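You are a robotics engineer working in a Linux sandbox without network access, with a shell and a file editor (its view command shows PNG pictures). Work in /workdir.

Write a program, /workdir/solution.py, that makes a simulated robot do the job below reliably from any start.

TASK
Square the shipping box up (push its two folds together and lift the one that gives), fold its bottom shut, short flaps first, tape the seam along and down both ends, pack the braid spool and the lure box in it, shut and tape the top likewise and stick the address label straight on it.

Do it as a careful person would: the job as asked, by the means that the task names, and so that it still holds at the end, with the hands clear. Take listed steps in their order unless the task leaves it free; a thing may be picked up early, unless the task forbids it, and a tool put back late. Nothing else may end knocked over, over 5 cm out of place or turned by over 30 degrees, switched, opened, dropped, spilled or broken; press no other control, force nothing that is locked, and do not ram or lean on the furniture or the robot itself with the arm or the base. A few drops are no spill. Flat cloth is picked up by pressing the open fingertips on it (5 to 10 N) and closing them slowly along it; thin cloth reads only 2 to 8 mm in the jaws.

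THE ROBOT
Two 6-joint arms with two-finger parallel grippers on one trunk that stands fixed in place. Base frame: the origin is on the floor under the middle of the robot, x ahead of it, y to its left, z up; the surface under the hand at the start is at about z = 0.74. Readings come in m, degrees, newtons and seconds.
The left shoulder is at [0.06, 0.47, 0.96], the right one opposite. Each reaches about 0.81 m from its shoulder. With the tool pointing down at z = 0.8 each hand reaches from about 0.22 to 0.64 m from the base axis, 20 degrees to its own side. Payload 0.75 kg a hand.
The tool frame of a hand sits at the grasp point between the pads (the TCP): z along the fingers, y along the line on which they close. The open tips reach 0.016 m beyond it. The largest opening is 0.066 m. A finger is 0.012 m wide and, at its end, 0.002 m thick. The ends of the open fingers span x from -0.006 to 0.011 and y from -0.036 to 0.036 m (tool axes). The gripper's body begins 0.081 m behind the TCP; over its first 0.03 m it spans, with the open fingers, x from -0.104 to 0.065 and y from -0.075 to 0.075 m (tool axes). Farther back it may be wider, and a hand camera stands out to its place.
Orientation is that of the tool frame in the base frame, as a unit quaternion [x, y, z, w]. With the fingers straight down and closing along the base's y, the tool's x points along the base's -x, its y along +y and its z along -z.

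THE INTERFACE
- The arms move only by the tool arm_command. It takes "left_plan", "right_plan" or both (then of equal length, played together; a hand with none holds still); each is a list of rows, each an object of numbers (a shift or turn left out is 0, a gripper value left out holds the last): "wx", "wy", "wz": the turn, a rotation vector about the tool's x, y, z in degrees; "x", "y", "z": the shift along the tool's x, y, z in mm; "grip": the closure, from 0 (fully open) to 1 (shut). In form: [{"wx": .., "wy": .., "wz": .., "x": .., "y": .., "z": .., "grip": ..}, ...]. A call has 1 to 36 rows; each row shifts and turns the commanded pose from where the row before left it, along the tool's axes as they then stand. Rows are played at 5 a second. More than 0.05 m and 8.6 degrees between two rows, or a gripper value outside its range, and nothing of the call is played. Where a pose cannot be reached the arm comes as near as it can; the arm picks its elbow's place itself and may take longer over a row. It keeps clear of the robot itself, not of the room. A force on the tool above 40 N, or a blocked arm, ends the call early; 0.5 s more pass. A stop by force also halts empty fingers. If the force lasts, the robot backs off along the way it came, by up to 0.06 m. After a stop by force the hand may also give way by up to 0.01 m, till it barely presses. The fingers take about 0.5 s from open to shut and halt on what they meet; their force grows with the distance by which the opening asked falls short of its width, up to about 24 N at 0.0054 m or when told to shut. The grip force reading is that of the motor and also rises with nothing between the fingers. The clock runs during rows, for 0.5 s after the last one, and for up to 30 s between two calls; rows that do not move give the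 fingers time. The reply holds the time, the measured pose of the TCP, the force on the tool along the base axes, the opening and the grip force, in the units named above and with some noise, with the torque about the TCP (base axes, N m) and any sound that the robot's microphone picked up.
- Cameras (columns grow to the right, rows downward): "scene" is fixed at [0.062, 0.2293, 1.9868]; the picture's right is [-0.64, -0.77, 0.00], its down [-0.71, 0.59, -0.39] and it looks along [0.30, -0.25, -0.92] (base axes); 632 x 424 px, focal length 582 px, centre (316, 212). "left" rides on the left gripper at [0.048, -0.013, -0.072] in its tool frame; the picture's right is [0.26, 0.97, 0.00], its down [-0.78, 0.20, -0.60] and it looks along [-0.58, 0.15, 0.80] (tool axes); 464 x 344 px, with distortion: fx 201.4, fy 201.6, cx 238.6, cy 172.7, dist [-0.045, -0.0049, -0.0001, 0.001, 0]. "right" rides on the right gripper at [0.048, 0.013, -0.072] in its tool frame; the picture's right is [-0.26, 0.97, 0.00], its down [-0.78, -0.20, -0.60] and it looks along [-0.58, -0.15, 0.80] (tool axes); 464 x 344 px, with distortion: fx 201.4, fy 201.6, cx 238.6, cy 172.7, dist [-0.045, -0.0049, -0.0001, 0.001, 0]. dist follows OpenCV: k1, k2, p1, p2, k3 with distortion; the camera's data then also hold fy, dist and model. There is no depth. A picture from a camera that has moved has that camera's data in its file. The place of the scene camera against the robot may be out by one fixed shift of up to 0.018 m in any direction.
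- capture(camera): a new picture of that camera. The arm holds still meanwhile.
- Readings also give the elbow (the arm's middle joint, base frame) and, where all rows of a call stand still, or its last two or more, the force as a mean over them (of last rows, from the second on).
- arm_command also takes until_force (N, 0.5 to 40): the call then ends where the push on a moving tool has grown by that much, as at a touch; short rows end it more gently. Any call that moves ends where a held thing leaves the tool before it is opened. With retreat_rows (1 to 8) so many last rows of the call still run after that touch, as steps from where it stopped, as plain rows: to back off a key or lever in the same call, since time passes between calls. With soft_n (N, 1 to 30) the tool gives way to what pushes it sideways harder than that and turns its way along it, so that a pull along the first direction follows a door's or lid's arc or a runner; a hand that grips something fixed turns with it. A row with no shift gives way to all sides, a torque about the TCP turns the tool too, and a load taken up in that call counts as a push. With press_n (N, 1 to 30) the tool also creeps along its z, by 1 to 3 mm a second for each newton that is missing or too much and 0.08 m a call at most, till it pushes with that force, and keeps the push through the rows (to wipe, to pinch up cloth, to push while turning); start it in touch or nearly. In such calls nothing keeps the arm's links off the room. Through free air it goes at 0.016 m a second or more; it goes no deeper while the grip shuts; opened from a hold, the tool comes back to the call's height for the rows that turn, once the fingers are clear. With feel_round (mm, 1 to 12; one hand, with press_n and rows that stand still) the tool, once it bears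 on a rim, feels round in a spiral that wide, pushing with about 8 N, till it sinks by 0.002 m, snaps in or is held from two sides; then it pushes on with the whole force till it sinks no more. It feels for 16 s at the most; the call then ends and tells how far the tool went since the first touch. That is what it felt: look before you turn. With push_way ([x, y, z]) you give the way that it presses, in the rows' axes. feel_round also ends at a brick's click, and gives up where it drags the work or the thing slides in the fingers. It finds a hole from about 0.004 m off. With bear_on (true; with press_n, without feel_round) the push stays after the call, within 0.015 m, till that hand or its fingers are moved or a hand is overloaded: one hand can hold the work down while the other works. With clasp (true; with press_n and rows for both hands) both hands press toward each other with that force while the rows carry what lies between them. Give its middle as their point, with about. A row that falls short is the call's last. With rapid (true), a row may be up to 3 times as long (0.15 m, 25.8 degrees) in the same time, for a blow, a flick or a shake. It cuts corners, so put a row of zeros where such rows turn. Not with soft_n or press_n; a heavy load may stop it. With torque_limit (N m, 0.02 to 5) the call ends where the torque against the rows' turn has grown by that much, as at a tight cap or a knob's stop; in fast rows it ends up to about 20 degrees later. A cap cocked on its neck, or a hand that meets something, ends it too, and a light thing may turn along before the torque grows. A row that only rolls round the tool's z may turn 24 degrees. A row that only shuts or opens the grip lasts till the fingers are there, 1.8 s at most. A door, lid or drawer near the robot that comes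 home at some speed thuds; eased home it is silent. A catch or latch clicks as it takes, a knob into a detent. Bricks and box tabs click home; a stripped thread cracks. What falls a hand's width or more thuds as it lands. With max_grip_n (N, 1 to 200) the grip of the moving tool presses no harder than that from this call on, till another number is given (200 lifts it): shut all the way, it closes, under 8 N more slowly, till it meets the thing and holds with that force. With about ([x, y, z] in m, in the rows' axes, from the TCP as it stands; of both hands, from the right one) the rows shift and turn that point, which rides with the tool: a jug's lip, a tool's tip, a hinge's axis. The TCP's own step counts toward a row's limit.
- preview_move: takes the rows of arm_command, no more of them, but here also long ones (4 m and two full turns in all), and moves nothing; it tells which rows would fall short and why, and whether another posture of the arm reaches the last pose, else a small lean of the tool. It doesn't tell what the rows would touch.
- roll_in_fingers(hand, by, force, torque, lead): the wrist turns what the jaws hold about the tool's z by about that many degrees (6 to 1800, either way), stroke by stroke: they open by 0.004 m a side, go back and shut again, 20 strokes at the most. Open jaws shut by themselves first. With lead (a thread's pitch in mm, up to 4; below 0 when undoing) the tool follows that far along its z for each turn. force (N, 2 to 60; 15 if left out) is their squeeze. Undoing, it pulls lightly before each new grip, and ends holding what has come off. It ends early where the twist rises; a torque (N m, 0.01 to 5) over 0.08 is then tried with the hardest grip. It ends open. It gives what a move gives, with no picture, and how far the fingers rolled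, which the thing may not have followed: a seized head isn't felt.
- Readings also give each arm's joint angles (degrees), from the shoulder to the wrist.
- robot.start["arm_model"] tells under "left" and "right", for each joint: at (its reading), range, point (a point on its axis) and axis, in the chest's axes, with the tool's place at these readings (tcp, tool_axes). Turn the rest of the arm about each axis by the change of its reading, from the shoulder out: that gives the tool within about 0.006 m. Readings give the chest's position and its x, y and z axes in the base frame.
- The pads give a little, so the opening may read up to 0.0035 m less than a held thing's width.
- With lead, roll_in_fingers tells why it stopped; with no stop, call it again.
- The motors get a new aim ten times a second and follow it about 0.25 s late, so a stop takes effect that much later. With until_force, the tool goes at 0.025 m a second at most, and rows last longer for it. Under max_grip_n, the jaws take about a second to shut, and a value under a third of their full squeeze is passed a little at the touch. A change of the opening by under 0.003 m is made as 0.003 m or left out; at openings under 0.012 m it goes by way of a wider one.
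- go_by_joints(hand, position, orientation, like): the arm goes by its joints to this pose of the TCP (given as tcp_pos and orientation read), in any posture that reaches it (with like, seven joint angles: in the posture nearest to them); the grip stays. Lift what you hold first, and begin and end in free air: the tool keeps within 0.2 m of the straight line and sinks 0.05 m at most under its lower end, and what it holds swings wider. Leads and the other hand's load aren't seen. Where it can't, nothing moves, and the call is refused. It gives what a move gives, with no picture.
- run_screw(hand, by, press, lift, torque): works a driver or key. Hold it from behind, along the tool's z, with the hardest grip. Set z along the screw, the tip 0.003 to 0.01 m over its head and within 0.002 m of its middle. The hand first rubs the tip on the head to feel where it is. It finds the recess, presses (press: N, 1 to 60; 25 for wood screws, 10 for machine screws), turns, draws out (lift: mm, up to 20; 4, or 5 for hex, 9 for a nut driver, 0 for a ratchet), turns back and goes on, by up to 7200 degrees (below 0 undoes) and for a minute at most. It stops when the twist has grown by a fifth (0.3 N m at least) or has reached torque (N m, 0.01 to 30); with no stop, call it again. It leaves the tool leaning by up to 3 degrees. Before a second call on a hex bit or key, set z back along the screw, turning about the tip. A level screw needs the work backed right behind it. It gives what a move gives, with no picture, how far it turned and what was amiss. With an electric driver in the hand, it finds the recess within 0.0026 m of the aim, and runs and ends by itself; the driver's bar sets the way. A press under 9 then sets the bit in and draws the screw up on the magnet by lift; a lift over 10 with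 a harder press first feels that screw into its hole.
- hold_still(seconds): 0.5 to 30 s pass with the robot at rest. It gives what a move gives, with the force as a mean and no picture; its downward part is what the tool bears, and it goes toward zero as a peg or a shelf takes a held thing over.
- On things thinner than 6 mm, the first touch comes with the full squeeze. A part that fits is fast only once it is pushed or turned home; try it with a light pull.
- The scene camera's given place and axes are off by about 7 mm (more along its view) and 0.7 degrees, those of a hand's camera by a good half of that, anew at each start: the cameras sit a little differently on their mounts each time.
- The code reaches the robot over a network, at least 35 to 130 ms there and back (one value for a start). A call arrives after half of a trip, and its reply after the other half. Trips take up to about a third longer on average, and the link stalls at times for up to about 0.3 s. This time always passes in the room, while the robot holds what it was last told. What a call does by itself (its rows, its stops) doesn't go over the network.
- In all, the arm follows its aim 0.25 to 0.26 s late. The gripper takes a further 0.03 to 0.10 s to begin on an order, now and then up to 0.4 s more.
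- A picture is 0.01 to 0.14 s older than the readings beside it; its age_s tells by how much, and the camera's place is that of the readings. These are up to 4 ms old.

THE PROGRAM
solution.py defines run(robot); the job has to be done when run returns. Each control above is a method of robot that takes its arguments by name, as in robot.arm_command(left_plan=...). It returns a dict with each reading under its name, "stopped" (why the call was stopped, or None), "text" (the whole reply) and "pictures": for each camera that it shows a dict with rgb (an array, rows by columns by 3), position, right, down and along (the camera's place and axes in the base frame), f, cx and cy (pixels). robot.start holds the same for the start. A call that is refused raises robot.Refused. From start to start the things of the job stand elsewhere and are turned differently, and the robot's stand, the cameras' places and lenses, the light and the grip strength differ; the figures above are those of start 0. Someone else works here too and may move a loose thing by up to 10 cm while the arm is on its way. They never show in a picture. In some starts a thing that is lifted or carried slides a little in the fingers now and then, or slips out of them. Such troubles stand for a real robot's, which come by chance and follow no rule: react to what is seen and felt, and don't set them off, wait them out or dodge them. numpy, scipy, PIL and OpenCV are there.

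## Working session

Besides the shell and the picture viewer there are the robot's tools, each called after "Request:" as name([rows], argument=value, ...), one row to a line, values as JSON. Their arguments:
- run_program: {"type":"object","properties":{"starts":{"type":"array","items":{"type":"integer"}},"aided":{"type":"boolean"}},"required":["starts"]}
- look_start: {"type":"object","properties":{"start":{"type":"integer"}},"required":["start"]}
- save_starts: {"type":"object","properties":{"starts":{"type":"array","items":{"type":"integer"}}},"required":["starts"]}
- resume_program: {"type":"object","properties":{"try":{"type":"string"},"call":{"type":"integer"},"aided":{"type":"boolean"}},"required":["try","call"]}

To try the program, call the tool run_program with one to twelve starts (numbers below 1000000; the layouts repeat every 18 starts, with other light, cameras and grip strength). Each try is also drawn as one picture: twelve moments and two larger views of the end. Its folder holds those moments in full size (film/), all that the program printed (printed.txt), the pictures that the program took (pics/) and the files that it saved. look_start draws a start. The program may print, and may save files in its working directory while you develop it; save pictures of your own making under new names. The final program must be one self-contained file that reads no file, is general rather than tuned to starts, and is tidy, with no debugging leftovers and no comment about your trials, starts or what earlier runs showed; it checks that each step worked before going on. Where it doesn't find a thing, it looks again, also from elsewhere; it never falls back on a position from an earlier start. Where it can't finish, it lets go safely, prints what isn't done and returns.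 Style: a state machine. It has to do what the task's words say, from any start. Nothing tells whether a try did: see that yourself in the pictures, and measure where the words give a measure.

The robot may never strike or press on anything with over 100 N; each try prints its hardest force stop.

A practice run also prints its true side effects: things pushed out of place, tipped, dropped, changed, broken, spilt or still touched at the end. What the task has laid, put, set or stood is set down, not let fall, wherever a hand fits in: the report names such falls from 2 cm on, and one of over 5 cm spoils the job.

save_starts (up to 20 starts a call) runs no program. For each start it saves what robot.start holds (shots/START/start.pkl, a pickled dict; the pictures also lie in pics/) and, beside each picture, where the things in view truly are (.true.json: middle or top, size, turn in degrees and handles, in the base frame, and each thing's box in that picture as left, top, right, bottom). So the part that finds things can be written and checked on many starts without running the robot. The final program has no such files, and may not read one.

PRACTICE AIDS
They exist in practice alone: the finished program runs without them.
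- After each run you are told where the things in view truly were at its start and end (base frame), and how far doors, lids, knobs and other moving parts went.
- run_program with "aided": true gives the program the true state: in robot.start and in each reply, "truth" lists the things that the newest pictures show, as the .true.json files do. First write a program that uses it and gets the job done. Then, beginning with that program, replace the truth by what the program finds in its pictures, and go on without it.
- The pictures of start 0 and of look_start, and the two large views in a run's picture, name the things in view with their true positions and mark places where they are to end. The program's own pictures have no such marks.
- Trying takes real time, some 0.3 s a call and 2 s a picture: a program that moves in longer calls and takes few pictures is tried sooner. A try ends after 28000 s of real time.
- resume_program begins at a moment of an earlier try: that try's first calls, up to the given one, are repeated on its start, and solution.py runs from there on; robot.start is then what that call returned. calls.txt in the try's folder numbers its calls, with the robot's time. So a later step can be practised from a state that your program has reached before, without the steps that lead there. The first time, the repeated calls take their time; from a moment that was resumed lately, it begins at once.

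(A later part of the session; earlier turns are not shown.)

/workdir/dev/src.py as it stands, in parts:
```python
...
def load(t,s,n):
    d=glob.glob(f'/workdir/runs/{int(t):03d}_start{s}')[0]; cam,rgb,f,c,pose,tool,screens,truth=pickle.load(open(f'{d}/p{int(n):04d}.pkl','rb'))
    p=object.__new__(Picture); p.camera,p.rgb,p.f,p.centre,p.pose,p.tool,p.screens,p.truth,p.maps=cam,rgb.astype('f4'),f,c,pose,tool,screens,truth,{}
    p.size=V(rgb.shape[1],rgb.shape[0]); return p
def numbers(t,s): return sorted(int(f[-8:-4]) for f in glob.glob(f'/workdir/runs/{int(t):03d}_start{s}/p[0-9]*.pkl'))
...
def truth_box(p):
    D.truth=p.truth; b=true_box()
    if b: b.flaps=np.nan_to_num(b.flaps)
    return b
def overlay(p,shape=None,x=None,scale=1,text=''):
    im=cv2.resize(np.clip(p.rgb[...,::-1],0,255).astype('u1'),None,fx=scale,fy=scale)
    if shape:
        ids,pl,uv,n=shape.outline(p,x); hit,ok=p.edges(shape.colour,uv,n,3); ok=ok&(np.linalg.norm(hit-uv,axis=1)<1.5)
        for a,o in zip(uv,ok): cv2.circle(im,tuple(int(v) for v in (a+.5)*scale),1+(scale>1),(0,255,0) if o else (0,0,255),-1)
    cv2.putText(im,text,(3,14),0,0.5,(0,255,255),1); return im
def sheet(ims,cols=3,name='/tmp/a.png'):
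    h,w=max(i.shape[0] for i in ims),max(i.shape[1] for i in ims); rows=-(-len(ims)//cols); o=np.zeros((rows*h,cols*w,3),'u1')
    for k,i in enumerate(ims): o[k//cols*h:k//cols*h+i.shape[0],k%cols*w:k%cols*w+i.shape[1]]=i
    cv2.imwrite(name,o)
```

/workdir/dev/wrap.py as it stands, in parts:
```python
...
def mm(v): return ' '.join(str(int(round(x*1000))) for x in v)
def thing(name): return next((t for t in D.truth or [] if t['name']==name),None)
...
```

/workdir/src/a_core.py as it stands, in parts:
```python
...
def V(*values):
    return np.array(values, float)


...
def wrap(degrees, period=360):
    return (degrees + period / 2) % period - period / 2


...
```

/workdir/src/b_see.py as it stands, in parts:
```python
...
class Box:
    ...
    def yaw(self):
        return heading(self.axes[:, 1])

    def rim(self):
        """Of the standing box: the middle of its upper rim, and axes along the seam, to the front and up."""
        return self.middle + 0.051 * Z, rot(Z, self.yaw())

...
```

Request:
run_program(starts=[18,23,25,26,29,30,32,33,34,35], aided=true)

```text
start 18: the program ran to its end; ended at 1237 s after 622 calls; force stops 0; side effects: none; picture: runs/099_start18/film.png
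truly, at the start (base frame, m): braid spool middle [0.358, 0.067, 0.76], turned -87.0 degrees; shipping box inside top [0.355, -0.09, 0.828], turned -90.0 degrees; lure box middle [0.29, 0.14, 0.757], turned -87.0 degrees; address label middle [0.52, 0.14, 0.815], turned -90.0 degrees; shipping box front bottom flap middle [0.306, -0.09, 0.742], turned to 0.0 degrees (shut 90.0, open 0.0); shipping box left bottom flap middle [0.31, -0.055, 0.749], turned to 0.0 degrees (shut 90.0, open 0.0); shipping box back bottom flap middle [0.306, -0.26, 0.752], turned to 0.0 degrees (shut 90.0, open 0.0); shipping box left wall middle [0.4, -0.055, 0.749], turned to 2.0 degrees (shut 90.0, open 0.0); shipping box back wall middle [0.4, -0.26, 0.752], turned to 178.0 degrees (shut 90.0, open 0.0); shipping box front top flap middle [0.494, -0.09, 0.742], turned to 0.0 degrees (shut 90.0, open 0.0); shipping box left top flap middle [0.49, -0.055, 0.749], turned to 0.0 degrees (shut 90.0, open 0.0); shipping box back top flap middle [0.494, -0.26, 0.752], turned to 0.0 degrees (shut 90.0, open 0.0); label feeder middle [0.546, 0.14, 0.777], turned -90.0 degrees; red tape gun middle [0.414, -0.491, 0.769], turned 10.0 degrees; leaflet middle [0.734, -0.175, 0.873], turned -90.0 degrees
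truly, at the end (base frame, m): shipping box middle [0.439, -0.01, 0.792], turned -33.0 degrees; address label middle [0.416, -0.048, 0.845], turned -123.0 degrees; black crank grip middle [0.43, 0.485, 0.766], turned -90.0 degrees; red tape gun middle [0.419, -0.491, 0.769], turned 9.0 degrees; flanged drag sleeve middle [0.43, 0.57, 0.759], turned -90.0 degrees; gold cap nut middle [0.5, 0.5, 0.757], turned -90.0 degrees; black drag washer middle [0.5, 0.57, 0.759], turned -90.0 degrees; parts board middle [0.505, 0.585, 0.751], turned -90.0 degrees; crank arm middle [0.573, 0.51, 0.772], turned 180.0 degrees
truly, parts that move: shipping box front bottom flap turns from 90 (shut) to 0 (open) degrees: 0 at the start, -9.4 to 90.3 on the way, 90 at the end; shipping box left bottom flap turns from 90 (shut) to 0 (open) degrees: 0 at the start, 0 to 144.4 on the way, 89.7 at the end; shipping box back bottom flap turns from 90 (shut) to 0 (open) degrees: 0 at the start, -49.5 to 90.3 on the way, 90 at the end; shipping box left wall turns from 90 (shut) to 0 (open) degrees: 2 at the start, 2 to 135 on the way, 88 at the end; shipping box back wall turns from 90 (shut) to 0 (open) degrees: 178 at the start, 45 to 178 on the way, 92 at the end; shipping box front top flap turns from 90 (shut) to 0 (open) degrees: 0 at the start, -1.3 to 90.3 on the way, 90.3 at the end; shipping box left top flap turns from 90 (shut) to 0 (open) degrees: 0 at the start, 0 to 143.2 on the way, 90 at the end; shipping box back top flap turns from 90 (shut) to 0 (open) degrees: 0 at the start, -1.8 to 90.3 on the way, 90.2 at the end
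The box is packed, taped and labelled.

start 23: the program ran to its end; ended at 198 s after 144 calls; force stops 0; side effects: none; picture: runs/099_start23/film.png
truly, at the start (base frame, m): braid spool middle [0.399, 0.04, 0.76], turned 93.0 degrees; shipping box inside top [0.341, -0.176, 0.828], turned -77.0 degrees; lure box middle [0.338, 0.147, 0.757], turned -33.0 degrees; address label middle [0.56, 0.111, 0.815], turned -92.0 degrees; shipping box front bottom flap middle [0.293, -0.187, 0.742], turned to 0.0 degrees (shut 90.0, open 0.0); shipping box left bottom flap middle [0.289, -0.152, 0.749], turned to 0.0 degrees (shut 90.0, open 0.0); shipping box left wall middle [0.377, -0.132, 0.749], turned to 2.0 degrees (shut 90.0, open 0.0); shipping box back wall middle [0.423, -0.332, 0.752], turned to 178.0 degrees (shut 90.0, open 0.0); shipping box back bottom flap middle [0.331, -0.353, 0.752], turned to 0.0 degrees (shut 90.0, open 0.0); shipping box left top flap middle [0.464, -0.112, 0.749], turned to 0.0 degrees (shut 90.0, open 0.0); shipping box front top flap middle [0.476, -0.145, 0.742], turned to 0.0 degrees (shut 90.0, open 0.0); shipping box back top flap middle [0.514, -0.311, 0.752], turned to 0.0 degrees (shut 90.0, open 0.0); label feeder middle [0.586, 0.11, 0.777], turned -92.0 degrees; red tape gun middle [0.414, -0.545, 0.769], turned 7.0 degrees; leaflet middle [0.725, -0.243, 0.873], turned -92.0 degrees
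truly, at the end (base frame, m): shipping box middle [0.472, -0.144, 0.742], turned -93.0 degrees; braid spool middle [0.399, 0.04, 0.76], turned 93.0 degrees; shipping box inside top [0.428, -0.142, 0.828], turned -93.0 degrees; lure box middle [0.338, 0.147, 0.757], turned -33.0 degrees; address label middle [0.56, 0.111, 0.815], turned -92.0 degrees; black crank grip middle [0.43, 0.435, 0.766], turned -90.0 degrees; flanged drag sleeve middle [0.43, 0.52, 0.759], turned -90.0 degrees; red tape gun middle [0.414, -0.545, 0.769], turned 7.0 degrees; gold cap nut middle [0.5, 0.45, 0.757], turned -90.0 degrees; black drag washer middle [0.5, 0.52, 0.759], turned -90.0 degrees; parts board middle [0.505, 0.535, 0.751], turned -90.0 degrees; shipping box back bottom flap middle [0.37, -0.309, 0.752], turned to 0.0 degrees (shut 90.0, open 0.0); crank arm middle [0.573, 0.46, 0.772], turned -180.0 degrees; shipping box back wall middle [0.464, -0.313, 0.752], turned to 178.0 degrees (shut 90.0, open 0.0)
truly, parts that move: shipping box front bottom flap turns from 90 (shut) to 0 (open) degrees: 0 at the start, 0 to 0.1 on the way, 0.1 at the end; shipping box left bottom flap turns from 90 (shut) to 0 (open) degrees: 0 at the start, 0 to 0 on the way, 0 at the end; shipping box left wall turns from 90 (shut) to 0 (open) degrees: 2 at the start, 2 to 2 on the way, 2 at the end; shipping box back wall turns from 90 (shut) to 0 (open) degrees: 178 at the start, 178 to 178 on the way, 178 at the end; shipping box back bottom flap turns from 90 (shut) to 0 (open) degrees: 0 at the start, 0 to 0 on the way, 0 at the end; shipping box left top flap turns from 90 (shut) to 0 (open) degrees: 0 at the start, 0 to 0 on the way, 0 at the end; shipping box front top flap turns from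 90 (shut) to 0 (open) degrees: 0 at the start, 0 to 0 on the way, 0 at the end; shipping box back top flap turns from 90 (shut) to 0 (open) degrees: 0 at the start, 0 to 0 on the way, 0 at the end
Not done: square the box up, fold the bottom shut, tape the bottom, pack the box, fold the top shut, tape the top, stick the label on

start 25: the program ran to its end; ended at 674 s after 329 calls; force stops 0; side effects: none; picture: runs/099_start25/film.png
truly, at the start (base frame, m): shipping box middle [0.4, -0.09, 0.742], turned -90.0 degrees; braid spool middle [0.394, 0.173, 0.76], turned -99.0 degrees; shipping box inside top [0.355, -0.09, 0.828], turned -90.0 degrees; lure box middle [0.249, 0.2, 0.757], turned 90.0 degrees; address label middle [0.52, 0.14, 0.815], turned -90.0 degrees; label feeder middle [0.546, 0.14, 0.777], turned -90.0 degrees; shipping box left bottom flap middle [0.31, -0.055, 0.749], turned to 0.0 degrees (shut 90.0, open 0.0); shipping box front bottom flap middle [0.306, -0.09, 0.742], turned to 0.0 degrees (shut 90.0, open 0.0); shipping box left wall middle [0.4, -0.055, 0.749], turned to 2.0 degrees (shut 90.0, open 0.0); shipping box back bottom flap middle [0.306, -0.26, 0.752], turned to 0.0 degrees (shut 90.0, open 0.0); shipping box left top flap middle [0.49, -0.055, 0.749], turned to 0.0 degrees (shut 90.0, open 0.0); shipping box back wall middle [0.4, -0.26, 0.752], turned to 178.0 degrees (shut 90.0, open 0.0); black crank grip middle [0.43, 0.485, 0.766], turned -90.0 degrees; shipping box front top flap middle [0.494, -0.09, 0.742], turned to 0.0 degrees (shut 90.0, open 0.0); gold cap nut middle [0.5, 0.5, 0.757], turned -90.0 degrees; shipping box back top flap middle [0.494, -0.26, 0.752], turned to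 0.0 degrees (shut 90.0, open 0.0)
truly, at the end (base frame, m): shipping box middle [0.366, 0.001, 0.792], turned 0.0 degrees; braid spool middle [0.394, 0.173, 0.76], turned -99.0 degrees; shipping box inside top [0.366, -0.086, 0.748], turned 0.0 degrees; lure box middle [0.249, 0.2, 0.757], turned 90.0 degrees; address label middle [0.52, 0.14, 0.815], turned -90.0 degrees; black crank grip middle [0.43, 0.485, 0.766], turned -90.0 degrees; red tape gun middle [0.418, -0.493, 0.769], turned 9.0 degrees; flanged drag sleeve middle [0.43, 0.57, 0.759], turned -90.0 degrees; gold cap nut middle [0.5, 0.5, 0.757], turned -90.0 degrees; black drag washer middle [0.5, 0.57, 0.759], turned -90.0 degrees; parts board middle [0.505, 0.585, 0.751], turned -90.0 degrees; crank arm middle [0.573, 0.51, 0.772], turned 180.0 degrees; shipping box back top flap middle [0.372, -0.172, 0.886], turned to 0.9 degrees (shut 90.0, open 0.0)
truly, parts that move: shipping box left bottom flap turns from 90 (shut) to 0 (open) degrees: 0 at the start, 0 to 144.2 on the way, 89.9 at the end; shipping box front bottom flap turns from 90 (shut) to 0 (open) degrees: 0 at the start, -11.5 to 90.3 on the way, 90.2 at the end; shipping box left wall turns from 90 (shut) to 0 (open) degrees: 2 at the start, 2 to 135 on the way, 87.7 at the end; shipping box back bottom flap turns from 90 (shut) to 0 (open) degrees: 0 at the start, -51.8 to 90.3 on the way, 90.1 at the end; shipping box left top flap turns from 90 (shut) to 0 (open) degrees: 0 at the start, -0.1 to 0 on the way, -0.1 at the end; shipping box back wall turns from 90 (shut) to 0 (open) degrees: 178 at the start, 45 to 178 on the way, 92.3 at the end; shipping box front top flap turns from 90 (shut) to 0 (open) degrees: 0 at the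 start, -0.5 to 6.9 on the way, 0.4 at the end; shipping box back top flap turns from 90 (shut) to 0 (open) degrees: 0 at the start, -1.3 to 2.4 on the way, 0.9 at the end
Trouble in pick_item: a pose was out of reach
Trouble in pick_item: a pose was out of reach
Trouble in pick_item: a pose was out of reach
Trouble in recover: a pose was out of reach
Trouble in pick_item: a pose was out of reach
Trouble in recover: a pose was out of reach
Trouble in pick_item: a pose was out of reach
Trouble in recover: a pose was out of reach
Not done: pack the box, fold the top shut, tape the top, stick the label on

start 26: the program ran to its end; ended at 1767 s after 924 calls; force stops 0; side effects: none; picture: runs/099_start26/film.png
truly, at the start (base frame, m): shipping box middle [0.45, -0.14, 0.742], turned -90.0 degrees; braid spool middle [0.464, 0.036, 0.76], turned 100.0 degrees; shipping box inside top [0.405, -0.14, 0.828], turned -90.0 degrees; lure box middle [0.363, 0.125, 0.757], turned -11.0 degrees; address label middle [0.57, 0.09, 0.815], turned -90.0 degrees; label feeder middle [0.596, 0.09, 0.777], turned -90.0 degrees; shipping box back bottom flap middle [0.356, -0.31, 0.752], turned to 0.0 degrees (shut 90.0, open 0.0); shipping box front bottom flap middle [0.356, -0.14, 0.742], turned to 0.0 degrees (shut 90.0, open 0.0); shipping box left bottom flap middle [0.36, -0.105, 0.749], turned to 0.0 degrees (shut 90.0, open 0.0); shipping box back wall middle [0.45, -0.31, 0.752], turned to 178.0 degrees (shut 90.0, open 0.0); shipping box left wall middle [0.45, -0.105, 0.749], turned to 2.0 degrees (shut 90.0, open 0.0); black crank grip middle [0.48, 0.435, 0.766], turned -90.0 degrees; shipping box left top flap middle [0.54, -0.105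, 0.749], turned to 0.0 degrees (shut 90.0, open 0.0); shipping box back top flap middle [0.544, -0.31, 0.752], turned to 0.0 degrees (shut 90.0, open 0.0); shipping box front top flap middle [0.544, -0.14, 0.742], turned to 0.0 degrees (shut 90.0, open 0.0); gold cap nut middle [0.55, 0.45, 0.757], turned -90.0 degrees
truly, at the end (base frame, m): shipping box middle [0.419, -0.07, 0.792], turned -28.0 degrees; address label middle [0.4, -0.115, 0.845], turned -120.0 degrees; black crank grip middle [0.48, 0.435, 0.766], turned -90.0 degrees; flanged drag sleeve middle [0.48, 0.52, 0.759], turned -90.0 degrees; red tape gun middle [0.469, -0.541, 0.769], turned 9.0 degrees; gold cap nut middle [0.55, 0.45, 0.757], turned -90.0 degrees; black drag washer middle [0.55, 0.52, 0.759], turned -90.0 degrees; shipping box back wall middle [0.342, -0.225, 0.792], turned to 91.9 degrees (shut 90.0, open 0.0); shipping box back top flap middle [0.362, -0.187, 0.843], turned to 90.1 degrees (shut 90.0, open 0.0); parts board middle [0.555, 0.535, 0.751], turned -90.0 degrees; crank arm middle [0.623, 0.46, 0.772], turned -180.0 degrees; shipping box right top flap middle [0.449, -0.186, 0.839], turned to 90.0 degrees (shut 90.0, open 0.0)
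truly, parts that move: shipping box back bottom flap turns from 90 (shut) to 0 (open) degrees: 0 at the start, -51.1 to 90.3 on the way, 90 at the end; shipping box front bottom flap turns from 90 (shut) to 0 (open) degrees: 0 at the start, -11.8 to 90.3 on the way, 90 at the end; shipping box left bottom flap turns from 90 (shut) to 0 (open) degrees: 0 at the start, 0 to 144.2 on the way, 89.7 at the end; shipping box back wall turns from 90 (shut) to 0 (open) degrees: 178 at the start, 45 to 178 on the way, 91.9 at the end; shipping box left wall turns from 90 (shut) to 0 (open) degrees: 2 at the start, 2 to 135 on the way, 88.1 at the end; shipping box left top flap turns from 90 (shut) to 0 (open) degrees: 0 at the start, -0.1 to 143.1 on the way, 90 at the end; shipping box back top flap turns from 90 (shut) to 0 (open) degrees: 0 at the start, -1.8 to 90.3 on the way, 90.1 at the end; shipping box front top flap turns from 90 (shut) to 0 (open) degrees: 0 at the start, -1.7 to 90.3 on the way, 90.3 at the end
Trouble in pick_item: stopped in row 1 (left hand): the held thing left the tool; the commanded pose is now the measured one
The box is packed, taped and labelled.

start 29: the program ran to its end; ended at 1264 s after 683 calls; force stops 0; side effects: none; picture: runs/099_start29/film.png
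truly, at the start (base frame, m): braid spool middle [0.493, 0.155, 0.76], turned 89.0 degrees; shipping box inside top [0.405, -0.14, 0.828], turned -90.0 degrees; lure box middle [0.323, 0.164, 0.757], turned -91.0 degrees; address label middle [0.57, 0.09, 0.815], turned -90.0 degrees; shipping box left bottom flap middle [0.36, -0.105, 0.749], turned to 0.0 degrees (shut 90.0, open 0.0); shipping box front bottom flap middle [0.356, -0.14, 0.742], turned to 0.0 degrees (shut 90.0, open 0.0); shipping box left wall middle [0.45, -0.105, 0.749], turned to 2.0 degrees (shut 90.0, open 0.0); shipping box back bottom flap middle [0.356, -0.31, 0.752], turned to 0.0 degrees (shut 90.0, open 0.0); shipping box back wall middle [0.45, -0.31, 0.752], turned to 178.0 degrees (shut 90.0, open 0.0); shipping box left top flap middle [0.54, -0.105, 0.749], turned to 0.0 degrees (shut 90.0, open 0.0); shipping box front top flap middle [0.544, -0.14, 0.742], turned to 0.0 degrees (shut 90.0, open 0.0); shipping box back top flap middle [0.544, -0.31, 0.752], turned to 0.0 degrees (shut 90.0, open 0.0); label feeder middle [0.596, 0.09, 0.777], turned -90.0 degrees
truly, at the end (base frame, m): shipping box middle [0.414, -0.053, 0.792], turned -24.0 degrees; address label middle [0.4, -0.097, 0.845], turned -113.0 degrees; black crank grip middle [0.48, 0.435, 0.766], turned -90.0 degrees; flanged drag sleeve middle [0.48, 0.52, 0.759], turned -90.0 degrees; red tape gun middle [0.467, -0.543, 0.769], turned 9.0 degrees; gold cap nut middle [0.55, 0.45, 0.757], turned -90.0 degrees; black drag washer middle [0.55, 0.52, 0.759], turned -90.0 degrees; parts board middle [0.555, 0.535, 0.751], turned -90.0 degrees; shipping box back wall middle [0.347, -0.214, 0.792], turned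 to 91.8 degrees (shut 90.0, open 0.0); shipping box back top flap middle [0.365, -0.174, 0.843], turned to 90.1 degrees (shut 90.0, open 0.0); crank arm middle [0.623, 0.46, 0.772], turned 180.0 degrees
truly, parts that move: shipping box left bottom flap turns from 90 (shut) to 0 (open) degrees: 0 at the start, 0 to 143.7 on the way, 89.7 at the end; shipping box front bottom flap turns from 90 (shut) to 0 (open) degrees: 0 at the start, -11.6 to 90.3 on the way, 90 at the end; shipping box left wall turns from 90 (shut) to 0 (open) degrees: 2 at the start, 2 to 135 on the way, 88.2 at the end; shipping box back bottom flap turns from 90 (shut) to 0 (open) degrees: 0 at the start, -52.2 to 90.3 on the way, 90 at the end; shipping box back wall turns from 90 (shut) to 0 (open) degrees: 178 at the start, 45 to 178 on the way, 91.8 at the end; shipping box left top flap turns from 90 (shut) to 0 (open) degrees: 0 at the start, -0.1 to 142.8 on the way, 90 at the end; shipping box front top flap turns from 90 (shut) to 0 (open) degrees: 0 at the start, -1.7 to 90.3 on the way, 90.3 at the end; shipping box back top flap turns from 90 (shut) to 0 (open) degrees: 0 at the start, -1.3 to 90.3 on the way, 90.1 at the end
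Not done: stick the label on

start 30: the program ran to its end; ended at 1599 s after 813 calls; force stops 0; side effects: none; picture: runs/099_start30/film.png
truly, at the start (base frame, m): shipping box middle [0.401, -0.121, 0.742], turned -77.0 degrees; braid spool middle [0.388, 0.063, 0.76], turned -5.0 degrees; shipping box inside top [0.357, -0.131, 0.828], turned -77.0 degrees; lure box middle [0.528, 0.182, 0.757], turned -97.0 degrees; address label middle [0.654, 0.147, 0.815], turned -72.0 degrees; shipping box left bottom flap middle [0.305, -0.108, 0.749], turned to 0.0 degrees (shut 90.0, open 0.0); shipping box front bottom flap middle [0.309, -0.143, 0.742], turned to 0.0 degrees (shut 90.0, open 0.0); shipping box left wall middle [0.393, -0.087, 0.749], turned to 2.0 degrees (shut 90.0, open 0.0); reel tail plate middle [0.535, 0.85, 0.801], turned -90.0 degrees; shipping box back bottom flap middle [0.349, -0.308, 0.752], turned to 0.0 degrees (shut 90.0, open 0.0); shipping box left top flap middle [0.48, -0.066, 0.749], turned to 0.0 degrees (shut 90.0, open 0.0); shipping box front top flap middle [0.492, -0.099, 0.742], turned to 0.0 degrees (shut 90.0, open 0.0); shipping box back wall middle [0.44, -0.286, 0.752], turned to 178.0 degrees (shut 90.0, open 0.0); black crank grip middle [0.53, 0.485, 0.766], turned -90.0 degrees; shipping box back top flap middle [0.531, -0.264, 0.752], turned to 0.0 degrees (shut 90.0, open 0.0); black drag washer middle [0.6, 0.57, 0.759], turned -90.0 degrees
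truly, at the end (base frame, m): shipping box middle [0.398, -0.006, 0.792], turned -34.0 degrees; address label middle [0.379, -0.052, 0.845], turned -123.0 degrees; black crank grip middle [0.53, 0.485, 0.766], turned -90.0 degrees; flanged drag sleeve middle [0.53, 0.57, 0.759], turned -90.0 degrees; gold cap nut middle [0.6, 0.5, 0.757], turned -90.0 degrees; black drag washer middle [0.6, 0.57, 0.759], turned -90.0 degrees
truly, parts that move: shipping box left bottom flap turns from 90 (shut) to 0 (open) degrees: 0 at the start, 0 to 144.2 on the way, 89.7 at the end; shipping box front bottom flap turns from 90 (shut) to 0 (open) degrees: 0 at the start, -12 to 90.3 on the way, 90 at the end; shipping box left wall turns from 90 (shut) to 0 (open) degrees: 2 at the start, 2 to 135 on the way, 88 at the end; shipping box back bottom flap turns from 90 (shut) to 0 (open) degrees: 0 at the start, -49.7 to 90.3 on the way, 90 at the end; shipping box left top flap turns from 90 (shut) to 0 (open) degrees: 0 at the start, -0.1 to 143.4 on the way, 90 at the end; shipping box front top flap turns from 90 (shut) to 0 (open) degrees: 0 at the start, -2.7 to 90.3 on the way, 90.3 at the end; shipping box back wall turns from 90 (shut) to 0 (open) degrees: 178 at the start, 45 to 178 on the way, 92 at the end; shipping box back top flap turns from 90 (shut) to 0 (open) degrees: 0 at the start, -2.2 to 90.3 on the way, 90.1 at the end
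Not done: stick the label on

start 32: the program ran to its end; ended at 1048 s after 512 calls; force stops 0; side effects: none; picture: runs/099_start32/film.png
truly, at the start (base frame, m): shipping box middle [0.38, -0.106, 0.742], turned -88.0 degrees; braid spool middle [0.457, 0.135, 0.76], turned -109.0 degrees; shipping box inside top [0.336, -0.108, 0.828], turned -88.0 degrees; lure box middle [0.36, 0.125, 0.757], turned -87.0 degrees; address label middle [0.611, 0.128, 0.815], turned -84.0 degrees; shipping box left bottom flap middle [0.289, -0.074, 0.749], turned to 0.0 degrees (shut 90.0, open 0.0); shipping box left wall middle [0.379, -0.071, 0.749], turned to 2.0 degrees (shut 90.0, open 0.0); shipping box front bottom flap middle [0.286, -0.109, 0.742], turned to 0.0 degrees (shut 90.0, open 0.0); shipping box back bottom flap middle [0.293, -0.279, 0.752], turned to 0.0 degrees (shut 90.0, open 0.0); shipping box back wall middle [0.386, -0.276, 0.752], turned to 178.0 degrees (shut 90.0, open 0.0); shipping box left top flap middle [0.469, -0.067, 0.749], turned to 0.0 degrees (shut 90.0, open 0.0); shipping box front top flap middle [0.474, -0.102, 0.742], turned to 0.0 degrees (shut 90.0, open 0.0); shipping box back top flap middle [0.48, -0.272, 0.752], turned to 0.0 degrees (shut 90.0, open 0.0); label feeder middle [0.637, 0.131, 0.777], turned -84.0 degrees
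truly, at the end (base frame, m): address label middle [0.371, -0.053, 0.845], turned -124.0 degrees; black crank grip middle [0.48, 0.485, 0.766], turned -90.0 degrees; flanged drag sleeve middle [0.48, 0.57, 0.759], turned -90.0 degrees; red tape gun middle [0.519, -0.545, 0.77], turned -21.0 degrees; gold cap nut middle [0.55, 0.5, 0.757], turned -90.0 degrees; black drag washer middle [0.55, 0.57, 0.759], turned -90.0 degrees; parts board middle [0.555, 0.585, 0.751], turned -90.0 degrees; crank arm middle [0.623, 0.51, 0.772], turned 180.0 degrees
truly, parts that move: shipping box left bottom flap turns from 90 (shut) to 0 (open) degrees: 0 at the start, 0 to 144.2 on the way, 89.7 at the end; shipping box left wall turns from 90 (shut) to 0 (open) degrees: 2 at the start, 2 to 135 on the way, 88.1 at the end; shipping box front bottom flap turns from 90 (shut) to 0 (open) degrees: 0 at the start, -11.4 to 90.3 on the way, 90 at the end; shipping box back bottom flap turns from 90 (shut) to 0 (open) degrees: 0 at the start, -49.9 to 90.3 on the way, 90 at the end; shipping box back wall turns from 90 (shut) to 0 (open) degrees: 178 at the start, 45 to 178 on the way, 91.9 at the end; shipping box left top flap turns from 90 (shut) to 0 (open) degrees: 0 at the start, -0.1 to 142.7 on the way, 90 at the end; shipping box front top flap turns from 90 (shut) to 0 (open) degrees: 0 at the start, -1.3 to 90.3 on the way, 90.3 at the end; shipping box back top flap turns from 90 (shut) to 0 (open) degrees: 0 at the start, -1.7 to 90.3 on the way, 89.8 at the end
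The box is packed, taped and labelled.

start 33: the program ran to its end; ended at 1441 s after 781 calls; force stops 0; side effects: none; picture: runs/099_start33/film.png
truly, at the start (base frame, m): shipping box middle [0.433, -0.047, 0.742], turned -99.0 degrees; braid spool middle [0.493, 0.196, 0.76], turned 94.0 degrees; shipping box inside top [0.389, -0.039, 0.828], turned -99.0 degrees; lure box middle [0.34, 0.194, 0.757], turned -90.0 degrees; address label middle [0.643, 0.171, 0.815], turned -92.0 degrees; shipping box back bottom flap middle [0.313, -0.199, 0.752], turned to 0.0 degrees (shut 90.0, open 0.0); shipping box front bottom flap middle [0.34, -0.032, 0.742], turned to 0.0 degrees (shut 90.0, open 0.0); shipping box back wall middle [0.406, -0.214, 0.752], turned to 178.0 degrees (shut 90.0, open 0.0); shipping box left bottom flap middle [0.349, 0.002, 0.749], turned to 0.0 degrees (shut 90.0, open 0.0); shipping box left wall middle [0.438, -0.012, 0.749], turned to 2.0 degrees (shut 90.0, open 0.0); shipping box back top flap middle [0.498, -0.229, 0.752], turned to 0.0 degrees (shut 90.0, open 0.0); shipping box front top flap middle [0.525, -0.062, 0.742], turned to 0.0 degrees (shut 90.0, open 0.0); shipping box left top flap middle [0.527, -0.026, 0.749], turned to 0.0 degrees (shut 90.0, open 0.0); label feeder middle [0.669, 0.17, 0.777], turned -92.0 degrees; black crank grip middle [0.48, 0.535, 0.766], turned -90.0 degrees; red tape gun middle [0.455, -0.421, 0.769], turned -5.0 degrees
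truly, at the end (base frame, m): shipping box middle [0.398, -0.006, 0.876], turned 149.0 degrees; braid spool middle [0.493, 0.196, 0.76], turned 94.0 degrees; shipping box inside top [0.354, -0.08, 0.921], turned 149.0 degrees; lure box middle [0.34, 0.194, 0.757], turned -90.0 degrees; address label middle [0.643, 0.171, 0.815], turned -92.0 degrees; black crank grip middle [0.48, 0.535, 0.766], turned -90.0 degrees; red tape gun middle [0.459, -0.422, 0.769], turned -7.0 degrees; gold cap nut middle [0.55, 0.55, 0.757], turned -90.0 degrees; shipping box back wall middle [0.303, -0.151, 0.876], turned to 92.3 degrees (shut 90.0, open 0.0); shipping box back bottom flap middle [0.326, -0.114, 0.927], turned to 90.2 degrees (shut 90.0, open 0.0); shipping box left bottom flap middle [0.419, -0.117, 0.923], turned to 90.0 degrees (shut 90.0, open 0.0)
truly, parts that move: shipping box back bottom flap turns from 90 (shut) to 0 (open) degrees: 0 at the start, -51 to 90.3 on the way, 90.2 at the end; shipping box front bottom flap turns from 90 (shut) to 0 (open) degrees: 0 at the start, -11.7 to 90.3 on the way, 90.3 at the end; shipping box back wall turns from 90 (shut) to 0 (open) degrees: 178 at the start, 45 to 178 on the way, 92.3 at the end; shipping box left bottom flap turns from 90 (shut) to 0 (open) degrees: 0 at the start, 0 to 144.2 on the way, 90 at the end; shipping box left wall turns from 90 (shut) to 0 (open) degrees: 2 at the start, 2 to 135 on the way, 87.7 at the end; shipping box back top flap turns from 90 (shut) to 0 (open) degrees: 0 at the start, -2.3 to 2.6 on the way, 1.2 at the end; shipping box front top flap turns from 90 (shut) to 0 (open) degrees: 0 at the start, -2.3 to 7.9 on the way, -0.4 at the end; shipping box left top flap turns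 from 90 (shut) to 0 (open) degrees: 0 at the start, -0.1 to 0 on the way, -0.1 at the end
Not done: tape the bottom, pack the box, fold the top shut, tape the top, stick the label on

start 34: the program ran to its end; ended at 1018 s after 511 calls; force stops 0; side effects: none; picture: runs/099_start34/film.png
truly, at the start (base frame, m): braid spool middle [0.438, 0.17, 0.76], turned 127.0 degrees; shipping box inside top [0.42, -0.087, 0.828], turned -73.0 degrees; lure box middle [0.329, 0.174, 0.757], turned -110.0 degrees; address label middle [0.553, 0.155, 0.815], turned -93.0 degrees; shipping box left bottom flap middle [0.367, -0.066, 0.749], turned to 0.0 degrees (shut 90.0, open 0.0); shipping box front bottom flap middle [0.373, -0.101, 0.742], turned to 0.0 degrees (shut 90.0, open 0.0); shipping box left wall middle [0.453, -0.04, 0.749], turned to 2.0 degrees (shut 90.0, open 0.0); label feeder middle [0.579, 0.153, 0.777], turned -93.0 degrees; shipping box back bottom flap middle [0.423, -0.263, 0.752], turned to 0.0 degrees (shut 90.0, open 0.0); shipping box left top flap middle [0.539, -0.014, 0.749], turned to 0.0 degrees (shut 90.0, open 0.0); shipping box back wall middle [0.513, -0.236, 0.752], turned to 178.0 degrees (shut 90.0, open 0.0); shipping box front top flap middle [0.553, -0.046, 0.742], turned to 0.0 degrees (shut 90.0, open 0.0)
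truly, at the end (base frame, m): shipping box middle [0.429, -0.012, 0.792], turned -33.0 degrees; address label middle [0.403, -0.054, 0.845], turned -124.0 degrees; black crank grip middle [0.48, 0.535, 0.766], turned -90.0 degrees; flanged drag sleeve middle [0.48, 0.62, 0.759], turned -90.0 degrees; red tape gun middle [0.527, -0.443, 0.769], turned -12.0 degrees; gold cap nut middle [0.55, 0.55, 0.757], turned -90.0 degrees; black drag washer middle [0.55, 0.62, 0.759], turned -90.0 degrees
truly, parts that move: shipping box left bottom flap turns from 90 (shut) to 0 (open) degrees: 0 at the start, 0 to 144.2 on the way, 89.7 at the end; shipping box front bottom flap turns from 90 (shut) to 0 (open) degrees: 0 at the start, -10.8 to 90.3 on the way, 90 at the end; shipping box left wall turns from 90 (shut) to 0 (open) degrees: 2 at the start, 2 to 135 on the way, 88 at the end; shipping box back bottom flap turns from 90 (shut) to 0 (open) degrees: 0 at the start, -55.5 to 90.3 on the way, 90 at the end; shipping box left top flap turns from 90 (shut) to 0 (open) degrees: 0 at the start, -0.1 to 143.1 on the way, 90 at the end; shipping box back wall turns from 90 (shut) to 0 (open) degrees: 178 at the start, 45 to 178 on the way, 92 at the end; shipping box front top flap turns from 90 (shut) to 0 (open) degrees: 0 at the start, -1.2 to 90.3 on the way, 90.3 at the end; shipping box back top flap turns from 90 (shut) to 0 (open) degrees: 0 at the start, -2 to 90.3 on the way, 90.2 at the end
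The box is packed, taped and labelled.

start 35: the program ran to its end; ended at 1224 s after 608 calls; force stops 0; side effects: none; picture: runs/099_start35/film.png
truly, at the start (base frame, m): braid spool middle [0.433, 0.094, 0.76], turned -19.0 degrees; shipping box inside top [0.402, -0.125, 0.828], turned -83.0 degrees; lure box middle [0.399, 0.208, 0.757], turned 146.0 degrees; address label middle [0.59, 0.139, 0.815], turned -88.0 degrees; shipping box front bottom flap middle [0.353, -0.131, 0.742], turned to 0.0 degrees (shut 90.0, open 0.0); shipping box left bottom flap middle [0.353, -0.096, 0.749], turned to 0.0 degrees (shut 90.0, open 0.0); shipping box left wall middle [0.443, -0.085, 0.749], turned to 2.0 degrees (shut 90.0, open 0.0); shipping box back bottom flap middle [0.373, -0.3, 0.752], turned to 0.0 degrees (shut 90.0, open 0.0); shipping box back wall middle [0.466, -0.289, 0.752], turned to 178.0 degrees (shut 90.0, open 0.0); shipping box front top flap middle [0.54, -0.11, 0.742], turned to 0.0 degrees (shut 90.0, open 0.0); shipping box left top flap middle [0.532, -0.075, 0.749], turned to 0.0 degrees (shut 90.0, open 0.0); shipping box back top flap middle [0.559, -0.278, 0.752], turned to 0.0 degrees (shut 90.0, open 0.0); red tape gun middle [0.545, -0.488, 0.769], turned 20.0 degrees; label feeder middle [0.616, 0.14, 0.777], turned -88.0 degrees; leaflet middle [0.81, -0.142, 0.873], turned -86.0 degrees
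truly, at the end (base frame, m): shipping box middle [0.428, -0.003, 0.792], turned -33.0 degrees; address label middle [0.406, -0.044, 0.845], turned -120.0 degrees; black crank grip middle [0.53, 0.485, 0.766], turned -90.0 degrees; flanged drag sleeve middle [0.53, 0.57, 0.759], turned -90.0 degrees; red tape gun middle [0.551, -0.492, 0.769], turned 21.0 degrees; gold cap nut middle [0.6, 0.5, 0.757], turned -90.0 degrees; black drag washer middle [0.6, 0.57, 0.759], turned -90.0 degrees
truly, parts that move: shipping box front bottom flap turns from 90 (shut) to 0 (open) degrees: 0 at the start, -11.9 to 90.3 on the way, 90 at the end; shipping box left bottom flap turns from 90 (shut) to 0 (open) degrees: 0 at the start, 0 to 144.5 on the way, 89.7 at the end; shipping box left wall turns from 90 (shut) to 0 (open) degrees: 2 at the start, 2 to 135 on the way, 88 at the end; shipping box back bottom flap turns from 90 (shut) to 0 (open) degrees: 0 at the start, -49.9 to 90.3 on the way, 90 at the end; shipping box back wall turns from 90 (shut) to 0 (open) degrees: 178 at the start, 45 to 178 on the way, 92 at the end; shipping box front top flap turns from 90 (shut) to 0 (open) degrees: 0 at the start, -0.3 to 90.3 on the way, 90.3 at the end; shipping box left top flap turns from 90 (shut) to 0 (open) degrees: 0 at the start, -0.1 to 143.4 on the way, 90 at the end; shipping box back top flap turns from 90 (shut) to 0 (open) degrees: 0 at the start, -1.1 to 90.3 on the way, 89.8 at the end
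The box is packed, taped and labelled.
```

```bash
cd /workdir; dev/S 99 | sed 's/(LIM.-[34]) //g' | cut -c1-900
```

```text
18: Su0 PlBl44 HoFl59 PiFl71 LiBl76 TaFrFl81 OpBo87 ChSq94 FoShFl98 FoLoFl108 ChFl147 FeGu148 StTa160 FiTa184 ReGu212 ChGu225 ChTa227 (T122,14,Fa) (T122,30,Fa) HoFl232 ChFl239 FeGu240 StTa252 FiTa276 ReGu304 ChGu317 ChTa319 TuOv324 PlBo343 (T-60,0,Fa) PiIt348 PiIt359 PlIt373 PiIt386 PlIt400 ShEn413 FoShFl417 FoShFl427 FoLoFl437 ChFl472 FeGu473 StTa486 FiTa510 ReGu538 ChGu551 ChTa553 PiLa558 LaLa574 PrLa595 Le621 #622 | The box is packed, taped and labelled.
23: Su0 PlBl44 PlBl60 PlBl74 PlBl88 PlBl101 PlBl114 PlBl127 Re140 Le143 #144 | Not done: square the box up, fold the bottom shut, tape the bottom, pack the box, fold the top shut, tape the top, stick the label on
25: Su0 PlBl44 HoFl58 PiFl70 LiBl75 TaFrFl80 OpBo86 ChSq93 FoShFl97 FoLoFl107 ChFl146 FeGu147 StTa160 FiTa184 ReGu212 ChGu225 ChTa227 TuOv232 PlBo251 (T-60,0,Fa) PiIt256 (#268None ["left hand out of reach, approached as far as the arm can: row) (TROUBLE in pick_item) Re268 PiIt271 (#281None ["left hand out of reach, approached as far as the arm can: row) (TROUBLE in pick_item) Re281 PiIt284 (#296None ["left hand out of reach, approached as far as the arm can: row) (TROUBLE in pick_item) Re296 (#297None ['right hand out of reach, approached as far as the arm can: ro) (TROUBLE in recover) Re297 PiIt300 (#310None ["left hand out of reach, approached as far as the arm can: row) (TROUBLE in pick_item) Re310 (#311None ['right hand out of reach, approached as far as the arm can: ro) (TROUBLE in recover) Re311 PiIt314 (#324None ["left hand out of reach, approached as far as the arm can: row) (TR
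26: Su0 PlBl44 HoFl56 PiFl68 LiBl73 TaFrFl78 OpBo84 ChSq91 FoShFl95 FoLoFl105 ChFl144 FeGu145 StTa158 FiTa182 ReGu210 ChGu223 ChTa225 (T-122,14,Fa) (T-122,30,Fa) (T-122,47,Fa) HoFl231 ChFl238 FeGu239 StTa250 FiTa274 ReGu302 ChGu315 ChTa317 TuOv323 PlBo343 (T-60,0,Fa) PiIt348 PlIt362 PiIt375 (#386stopped in row 1 (left hand): the held thing left the tool; the comm) (TROUBLE in pick_item) Re386 PiIt389 PlIt403 ShEn416 FoShFl420 FoShFl430 FoLoFl440 ChFl475 FeGu476 StTa489 FiTa516 ReGu544 ChGu557 ChTa559 (T-122,30,Fa) (T-122,47,Fa) HoFl565 ChFl572 FeGu573 StTa586 FiTa610 ReGu638 ChGu651 ChTa653 (T-122,30,Fa) HoFl659 ChFl666 FeGu667 FeGu670 StTa683 FiTa707 ReGu735 ChGu748 ChTa750 (T-122,30,Fa) HoFl756 ChFl763 FeGu764 StTa776 FiTa800 ReGu828 ChGu841 ChTa843 PiLa849 MaRo853 PiLa859 LaLa876 PrLa897 Le923 #924 | Trouble in pick_item: stopped in row 1 (left hand): the held thing left the tool; the
29: Su0 PlBl44 PlBl57 PlBl69 PlBl81 PlBl93 PlBl105 HoFl116 PiFl128 LiBl133 TaFrFl137 OpBo143 ChSq150 FoShFl154 FoLoFl164 ChFl203 FeGu204 StTa216 FiTa240 ReGu268 ChGu281 ChTa283 (T-122,14,Fa) (T-122,30,Fa) (T-122,47,Fa) HoFl289 ChFl296 FeGu297 StTa310 FiTa337 ReGu365 ChGu378 ChTa380 TuOv386 PlBo405 (T-60,0,Fa) PiIt410 PlIt423 PiIt436 PlIt448 ShEn461 FoShFl465 FoShFl475 FoLoFl485 ChFl520 FeGu521 StTa534 FiTa561 ReGu589 ChGu602 ChTa604 PiLa610 MaRo614 PiLa620 LaLa637 PrLa656 Le682 #683 | Not done: stick the label on
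30: Su0 PlBl44 HoFl58 PiFl70 LiBl75 TaFrFl79 OpBo85 ChSq92 FoShFl96 (LIMl-9) FoShFl106 FoLoFl116 ChFl155 FeGu156 (LIMr-7) StTa168 FiTa192 ReGu220 (LIMr-5) ChGu233 ChTa235 (T-20,0,Fa) HoFl241 ChFl248 FeGu249 (LIMr-8) StTa261 FiTa285 ReGu313 ChGu326 ChTa328 (T20,0,Fa) HoFl334 ChFl341 FeGu342 (LIMr-9) StTa355 FiTa379 ReGu407 (LIMr-6) (LIMr-5) ChGu420 ChTa422 TuOv428 PlBo448 (T-60,0,Fa) PlBo458 (T-60,0,Fa) PiIt463 PlIt475 PiIt488 PlIt498 ShEn511 FoShFl515 FoShFl525 FoLoFl535 ChFl570 FeGu571 (LIMr-8) StTa584 FiTa608 ReGu636 (LIMr-7) (LIMr-6) (LIMr-5) ChGu649 ChTa651 (T-20,0,Fa) HoFl657 ChFl664 FeGu665 (LIMr-8) StTa676 FiTa700 ReGu728 (LIMr-9) (LIMr-8) ChGu741 ChTa743 PiLa749 LaLa765 PrLa786 Le812 #813 | Not done: stick the label on
32: Su0 PlBl44 HoFl59 PiFl71 LiBl76 TaFrFl81 OpBo87 ChSq94 FoShFl98 FoLoFl108 ChFl147 FeGu148 StTa161 FiTa184 ReGu212 ChGu224 ChTa226 TuOv230 PlBo249 (T-60,0,Fa) PiIt254 PlIt267 PiIt280 PlIt291 ShEn304 FoShFl308 FoShFl318 FoLoFl328 ChFl363 FeGu364 StTa377 FiTa400 ReGu428 ChGu440 ChTa442 PiLa446 LaLa462 PrLa485 Le511 #512 | The box is packed, taped and labelled.
33: Su0 PlBl44 HoFl57 PiFl69 LiBl74 TaFrFl79 OpBo85 ChSq92 FoShFl96 FoLoFl106 ChFl145 FeGu146 StTa158 FiTa181 ReGu209 ChGu221 ChTa223 (T-60,0,Fa) HoFl227 ChFl234 FeGu235 StTa247 FiTa273 ReGu301 ChGu313 ChTa315 (T-60,0,Fa) HoFl319 ChFl326 FeGu327 StTa341 FiTa364 ReGu392 ChGu404 ChTa406 (T-60,0,Fa) HoFl410 ChFl417 FeGu418 StTa431 FiTa454 ReGu482 ChGu494 ChTa496 (T-60,0,Fa) HoFl500 ChFl507 FeGu508 StTa520 FiTa543 ReGu571 ChGu583 ChTa585 (T-60,0,Fa) HoFl589 ChFl596 FeGu597 StTa611 FiTa634 ReGu662 ChGu674 ChTa676 (T-60,0,Fa) (T-20,0,Fa) HoFl680 ChFl687 FeGu688 StTa701 FiTa724 ReGu752 ChGu764 ChTa766 (T-60,0,Fa) (T-20,0,Fa) HoFl770 Re777 Le780 #781 | Not done: tape the bottom, pack the box, fold the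 top shut, tape the top, stick the label on
34: Su0 PlBl44 HoFl59 PiFl71 LiBl76 TaFrFl80 OpBo86 ChSq93 FoShFl97 FoLoFl107 ChFl146 FeGu147 StTa160 FiTa186 ReGu214 ChGu226 ChTa228 TuOv232 PlBo251 (T-60,0,Fa) PiIt256 PlIt267 PiIt280 PlIt290 ShEn303 FoShFl307 FoShFl317 FoLoFl327 ChFl362 FeGu363 StTa376 FiTa399 ReGu427 ChGu439 ChTa441 PiLa445 LaLa462 PrLa484 Le510 #511 | The box is packed, taped and labelled.
35: Su0 PlBl44 HoFl57 PiFl69 LiBl74 TaFrFl78 OpBo84 ChSq91 FoShFl95 FoLoFl105 ChFl144 FeGu145 StTa158 FiTa181 ReGu209 ChGu221 ChTa223 TuOv229 PlBo248 (T-60,0,Fa) PiIt253 PlIt266 PiIt279 PlIt291 ShEn304 FoShFl308 FoShFl318 FoLoFl328 ChFl363 FeGu364 StTa375 FiTa402 ReGu430 ChGu443 ChTa445 (T122,14,Fa) (T122,30,Fa) HoFl451 ChFl458 FeGu459 StTa471 FiTa495 ReGu523 ChGu536 ChTa538 PiLa544 LaLa561 PrLa581 Le607 #608 | The box is packed, taped and labelled.
```

```bash
cd /workdir && for s in 18 26 29 30 32 34 35; do echo -n "$s: "; awk '/== lay_label/{p=1} p' runs/099_start$s/log.txt | grep -o '^== [a-z_]*\| A [-0-9]* [-0-9]* [-0-9]* y[-0-9]* t[0-9]*\|thing .*\|fit white.*' | sed 's/fit white share /s/; s/thing/T/' | awk '/press_label/{printf "%s |", last; p=1; next} {last=$0} p{printf "%s ", $0}'; echo; done; cd dev; cat > /tmp/t.py <<'E'
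import sys; sys.path.insert(0,'/workdir/dev')
from src import *
ims=[]
for s in (18,29,30,35):
    N=numbers(99,s); p=load(99,s,N[-1]); ims.append(overlay(p,text=str(s),scale=0.8))
sheet(ims,4)
E
python3 /tmp/t.py
```

```text
18:  A 431 -63 845 y-124 t0 | A 430 -64 845 y-124 t0 s0.99 T 425 -65 846 -35  A 430 -63 845 y-124 t0  A 431 -63 845 y-124 t0  A 432 -62 845 y-124 t0  A 433 -61 845 y-125 t0  A 434 -60 845 y-125 t0 s1.00 T 428 -61 846 -35  A 416 -48 845 y-123 t0 s0.98 T 410 -50 846 -34 == leave 
26:  A 403 -120 845 y-119 t0 |s0.73 T 403 -117 846 -29  A 404 -120 845 y-119 t0  A 404 -119 845 y-120 t0  A 404 -118 845 y-120 t0  A 405 -117 845 y-121 t0 s0.78 T 405 -114 846 -31  A 400 -115 845 y-120 t0 s0.95 T 399 -111 846 -30 == leave 
29:  A 403 -105 845 y-113 t0 |s0.37 T 402 -104 846 -22  A 404 -104 845 y-113 t0  A 404 -102 845 y-113 t0  A 405 -101 845 y-113 t0  A 406 -101 845 y-113 t0  A 406 -100 845 y-113 t0  A 406 -100 845 y-114 t0  A 407 -99 845 y-114 t0 s0.38 T 405 -98 846 -24  A 400 -96 845 y-113 t0  A 400 -97 845 y-113 t0 s0.36 T 399 -96 846 -23 == leave 
30:  A 390 -61 846 y-124 t0 |s0.50 T 394 -65 846 -36  A 390 -60 846 y-124 t0  A 390 -60 845 y-124 t0  A 391 -60 845 y-124 t0 s0.40 T 394 -64 846 -35  A 379 -52 845 y-123 t0 s0.41 T 383 -57 846 -34 == leave 
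32:  A 383 -61 845 y-125 t0 |s0.99 T 386 -61 846 -35  A 383 -60 845 y-125 t0 s0.92 T 387 -61 846 -35  A 371 -53 845 y-124 t0 s1.00 T 374 -53 846 -34 == leave 
34:  A 408 -77 847 y-123 t2 | A 408 -78 845 y-123 t0 s0.70 T 410 -79 846 -34  A 410 -76 845 y-124 t0  A 410 -74 845 y-124 t0  A 412 -72 845 y-125 t0  A 413 -72 845 y-125 t0  A 415 -70 845 y-124 t0  A 416 -68 845 y-124 t0  A 417 -68 845 y-124 t0  A 417 -66 845 y-125 t0  A 419 -65 845 y-125 t0 s0.99 T 421 -66 846 -36  A 419 -64 845 y-125 t0  A 405 -54 845 y-124 t0  A 403 -54 845 y-124 t0 s0.75 T 406 -56 846 -35 == leave 
35:  A 411 -67 846 y-120 t0 | A 411 -67 845 y-120 t0 s0.67 T 409 -68 846 -30  A 412 -65 845 y-121 t0  A 413 -64 845 y-120 t0  A 415 -62 845 y-121 t0  A 416 -61 845 y-120 t0  A 417 -60 845 y-119 t0  A 418 -59 845 y-119 t0  A 419 -57 845 y-120 t0  A 420 -55 845 y-121 t0  A 421 -54 845 y-121 t0 s0.58 T 419 -55 846 -31  A 408 -44 845 y-120 t0  A 406 -44 845 y-120 t0 s0.62 T 405 -45 846 -30 == leave 
```

View /tmp/a.png

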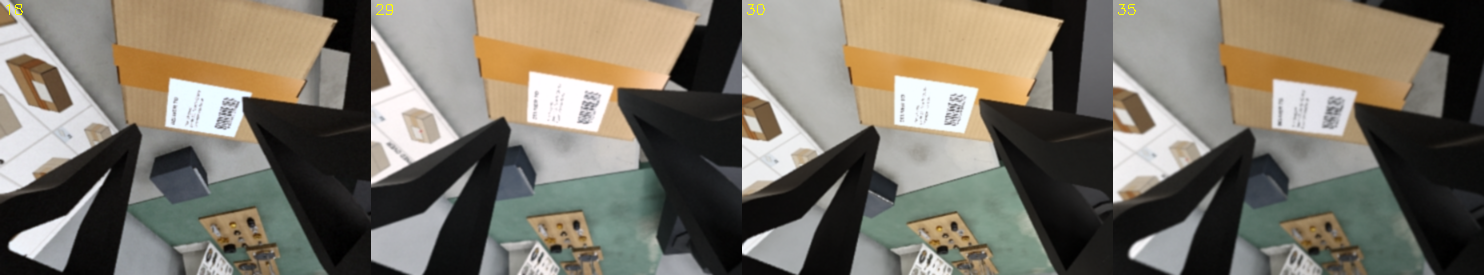

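```bash
cd /workdir/dev && cat > lab.py <<'E'
from src import *
t=sys.argv[1]
for d in sorted(glob.glob(f'/workdir/runs/{int(t):03d}_start*')):
    s=d.split('start')[1]; out=[]
    for n in numbers(t,s)[-8:]:
        p=load(t,s,n); b=truth_box(p); l=thing('address label')
        if b and l and p.camera=='right' and abs(l['centre'][2]-0.846)<0.01:
            m,S=b.rim(); out.append(f"{mm(S.T@(V(*l['centre'])-m))} y{wrap(l['yaw']+90-b.yaw(),180):.1f} |")
    if out: print(s,*out)
print(l)
E
python3 lab.py 99 | cut -c1-600
```

```text
18 -1 41 2 y-0.0 | -1 42 2 y-0.2 | -1 42 2 y0.3 |
26 1 38 2 y-1.6 | 2 38 2 y-2.3 | 2 38 2 y-2.0 |
29 2 41 2 y0.5 | 2 41 2 y0.8 | 3 41 2 y1.2 |
30 6 38 3 y1.4 | 7 39 2 y1.6 | 7 38 2 y1.0 |
32 1 39 2 y-0.7 | 1 40 2 y-0.7 | 1 39 2 y-0.7 |
34 -1 37 2 y-1.1 | -1 38 2 y-1.0 | -2 37 2 y-1.3 |
35 2 40 2 y3.3 | 2 40 2 y3.4 | 1 40 2 y3.2 |
{'name': 'address label', 'centre': [0.406, -0.044, 0.845], 'size': [0.076, 0.114, 0.0], 'yaw': -120.0, 'tilt': 0, 'foot_top_z': [0.844, 0.846]}
```

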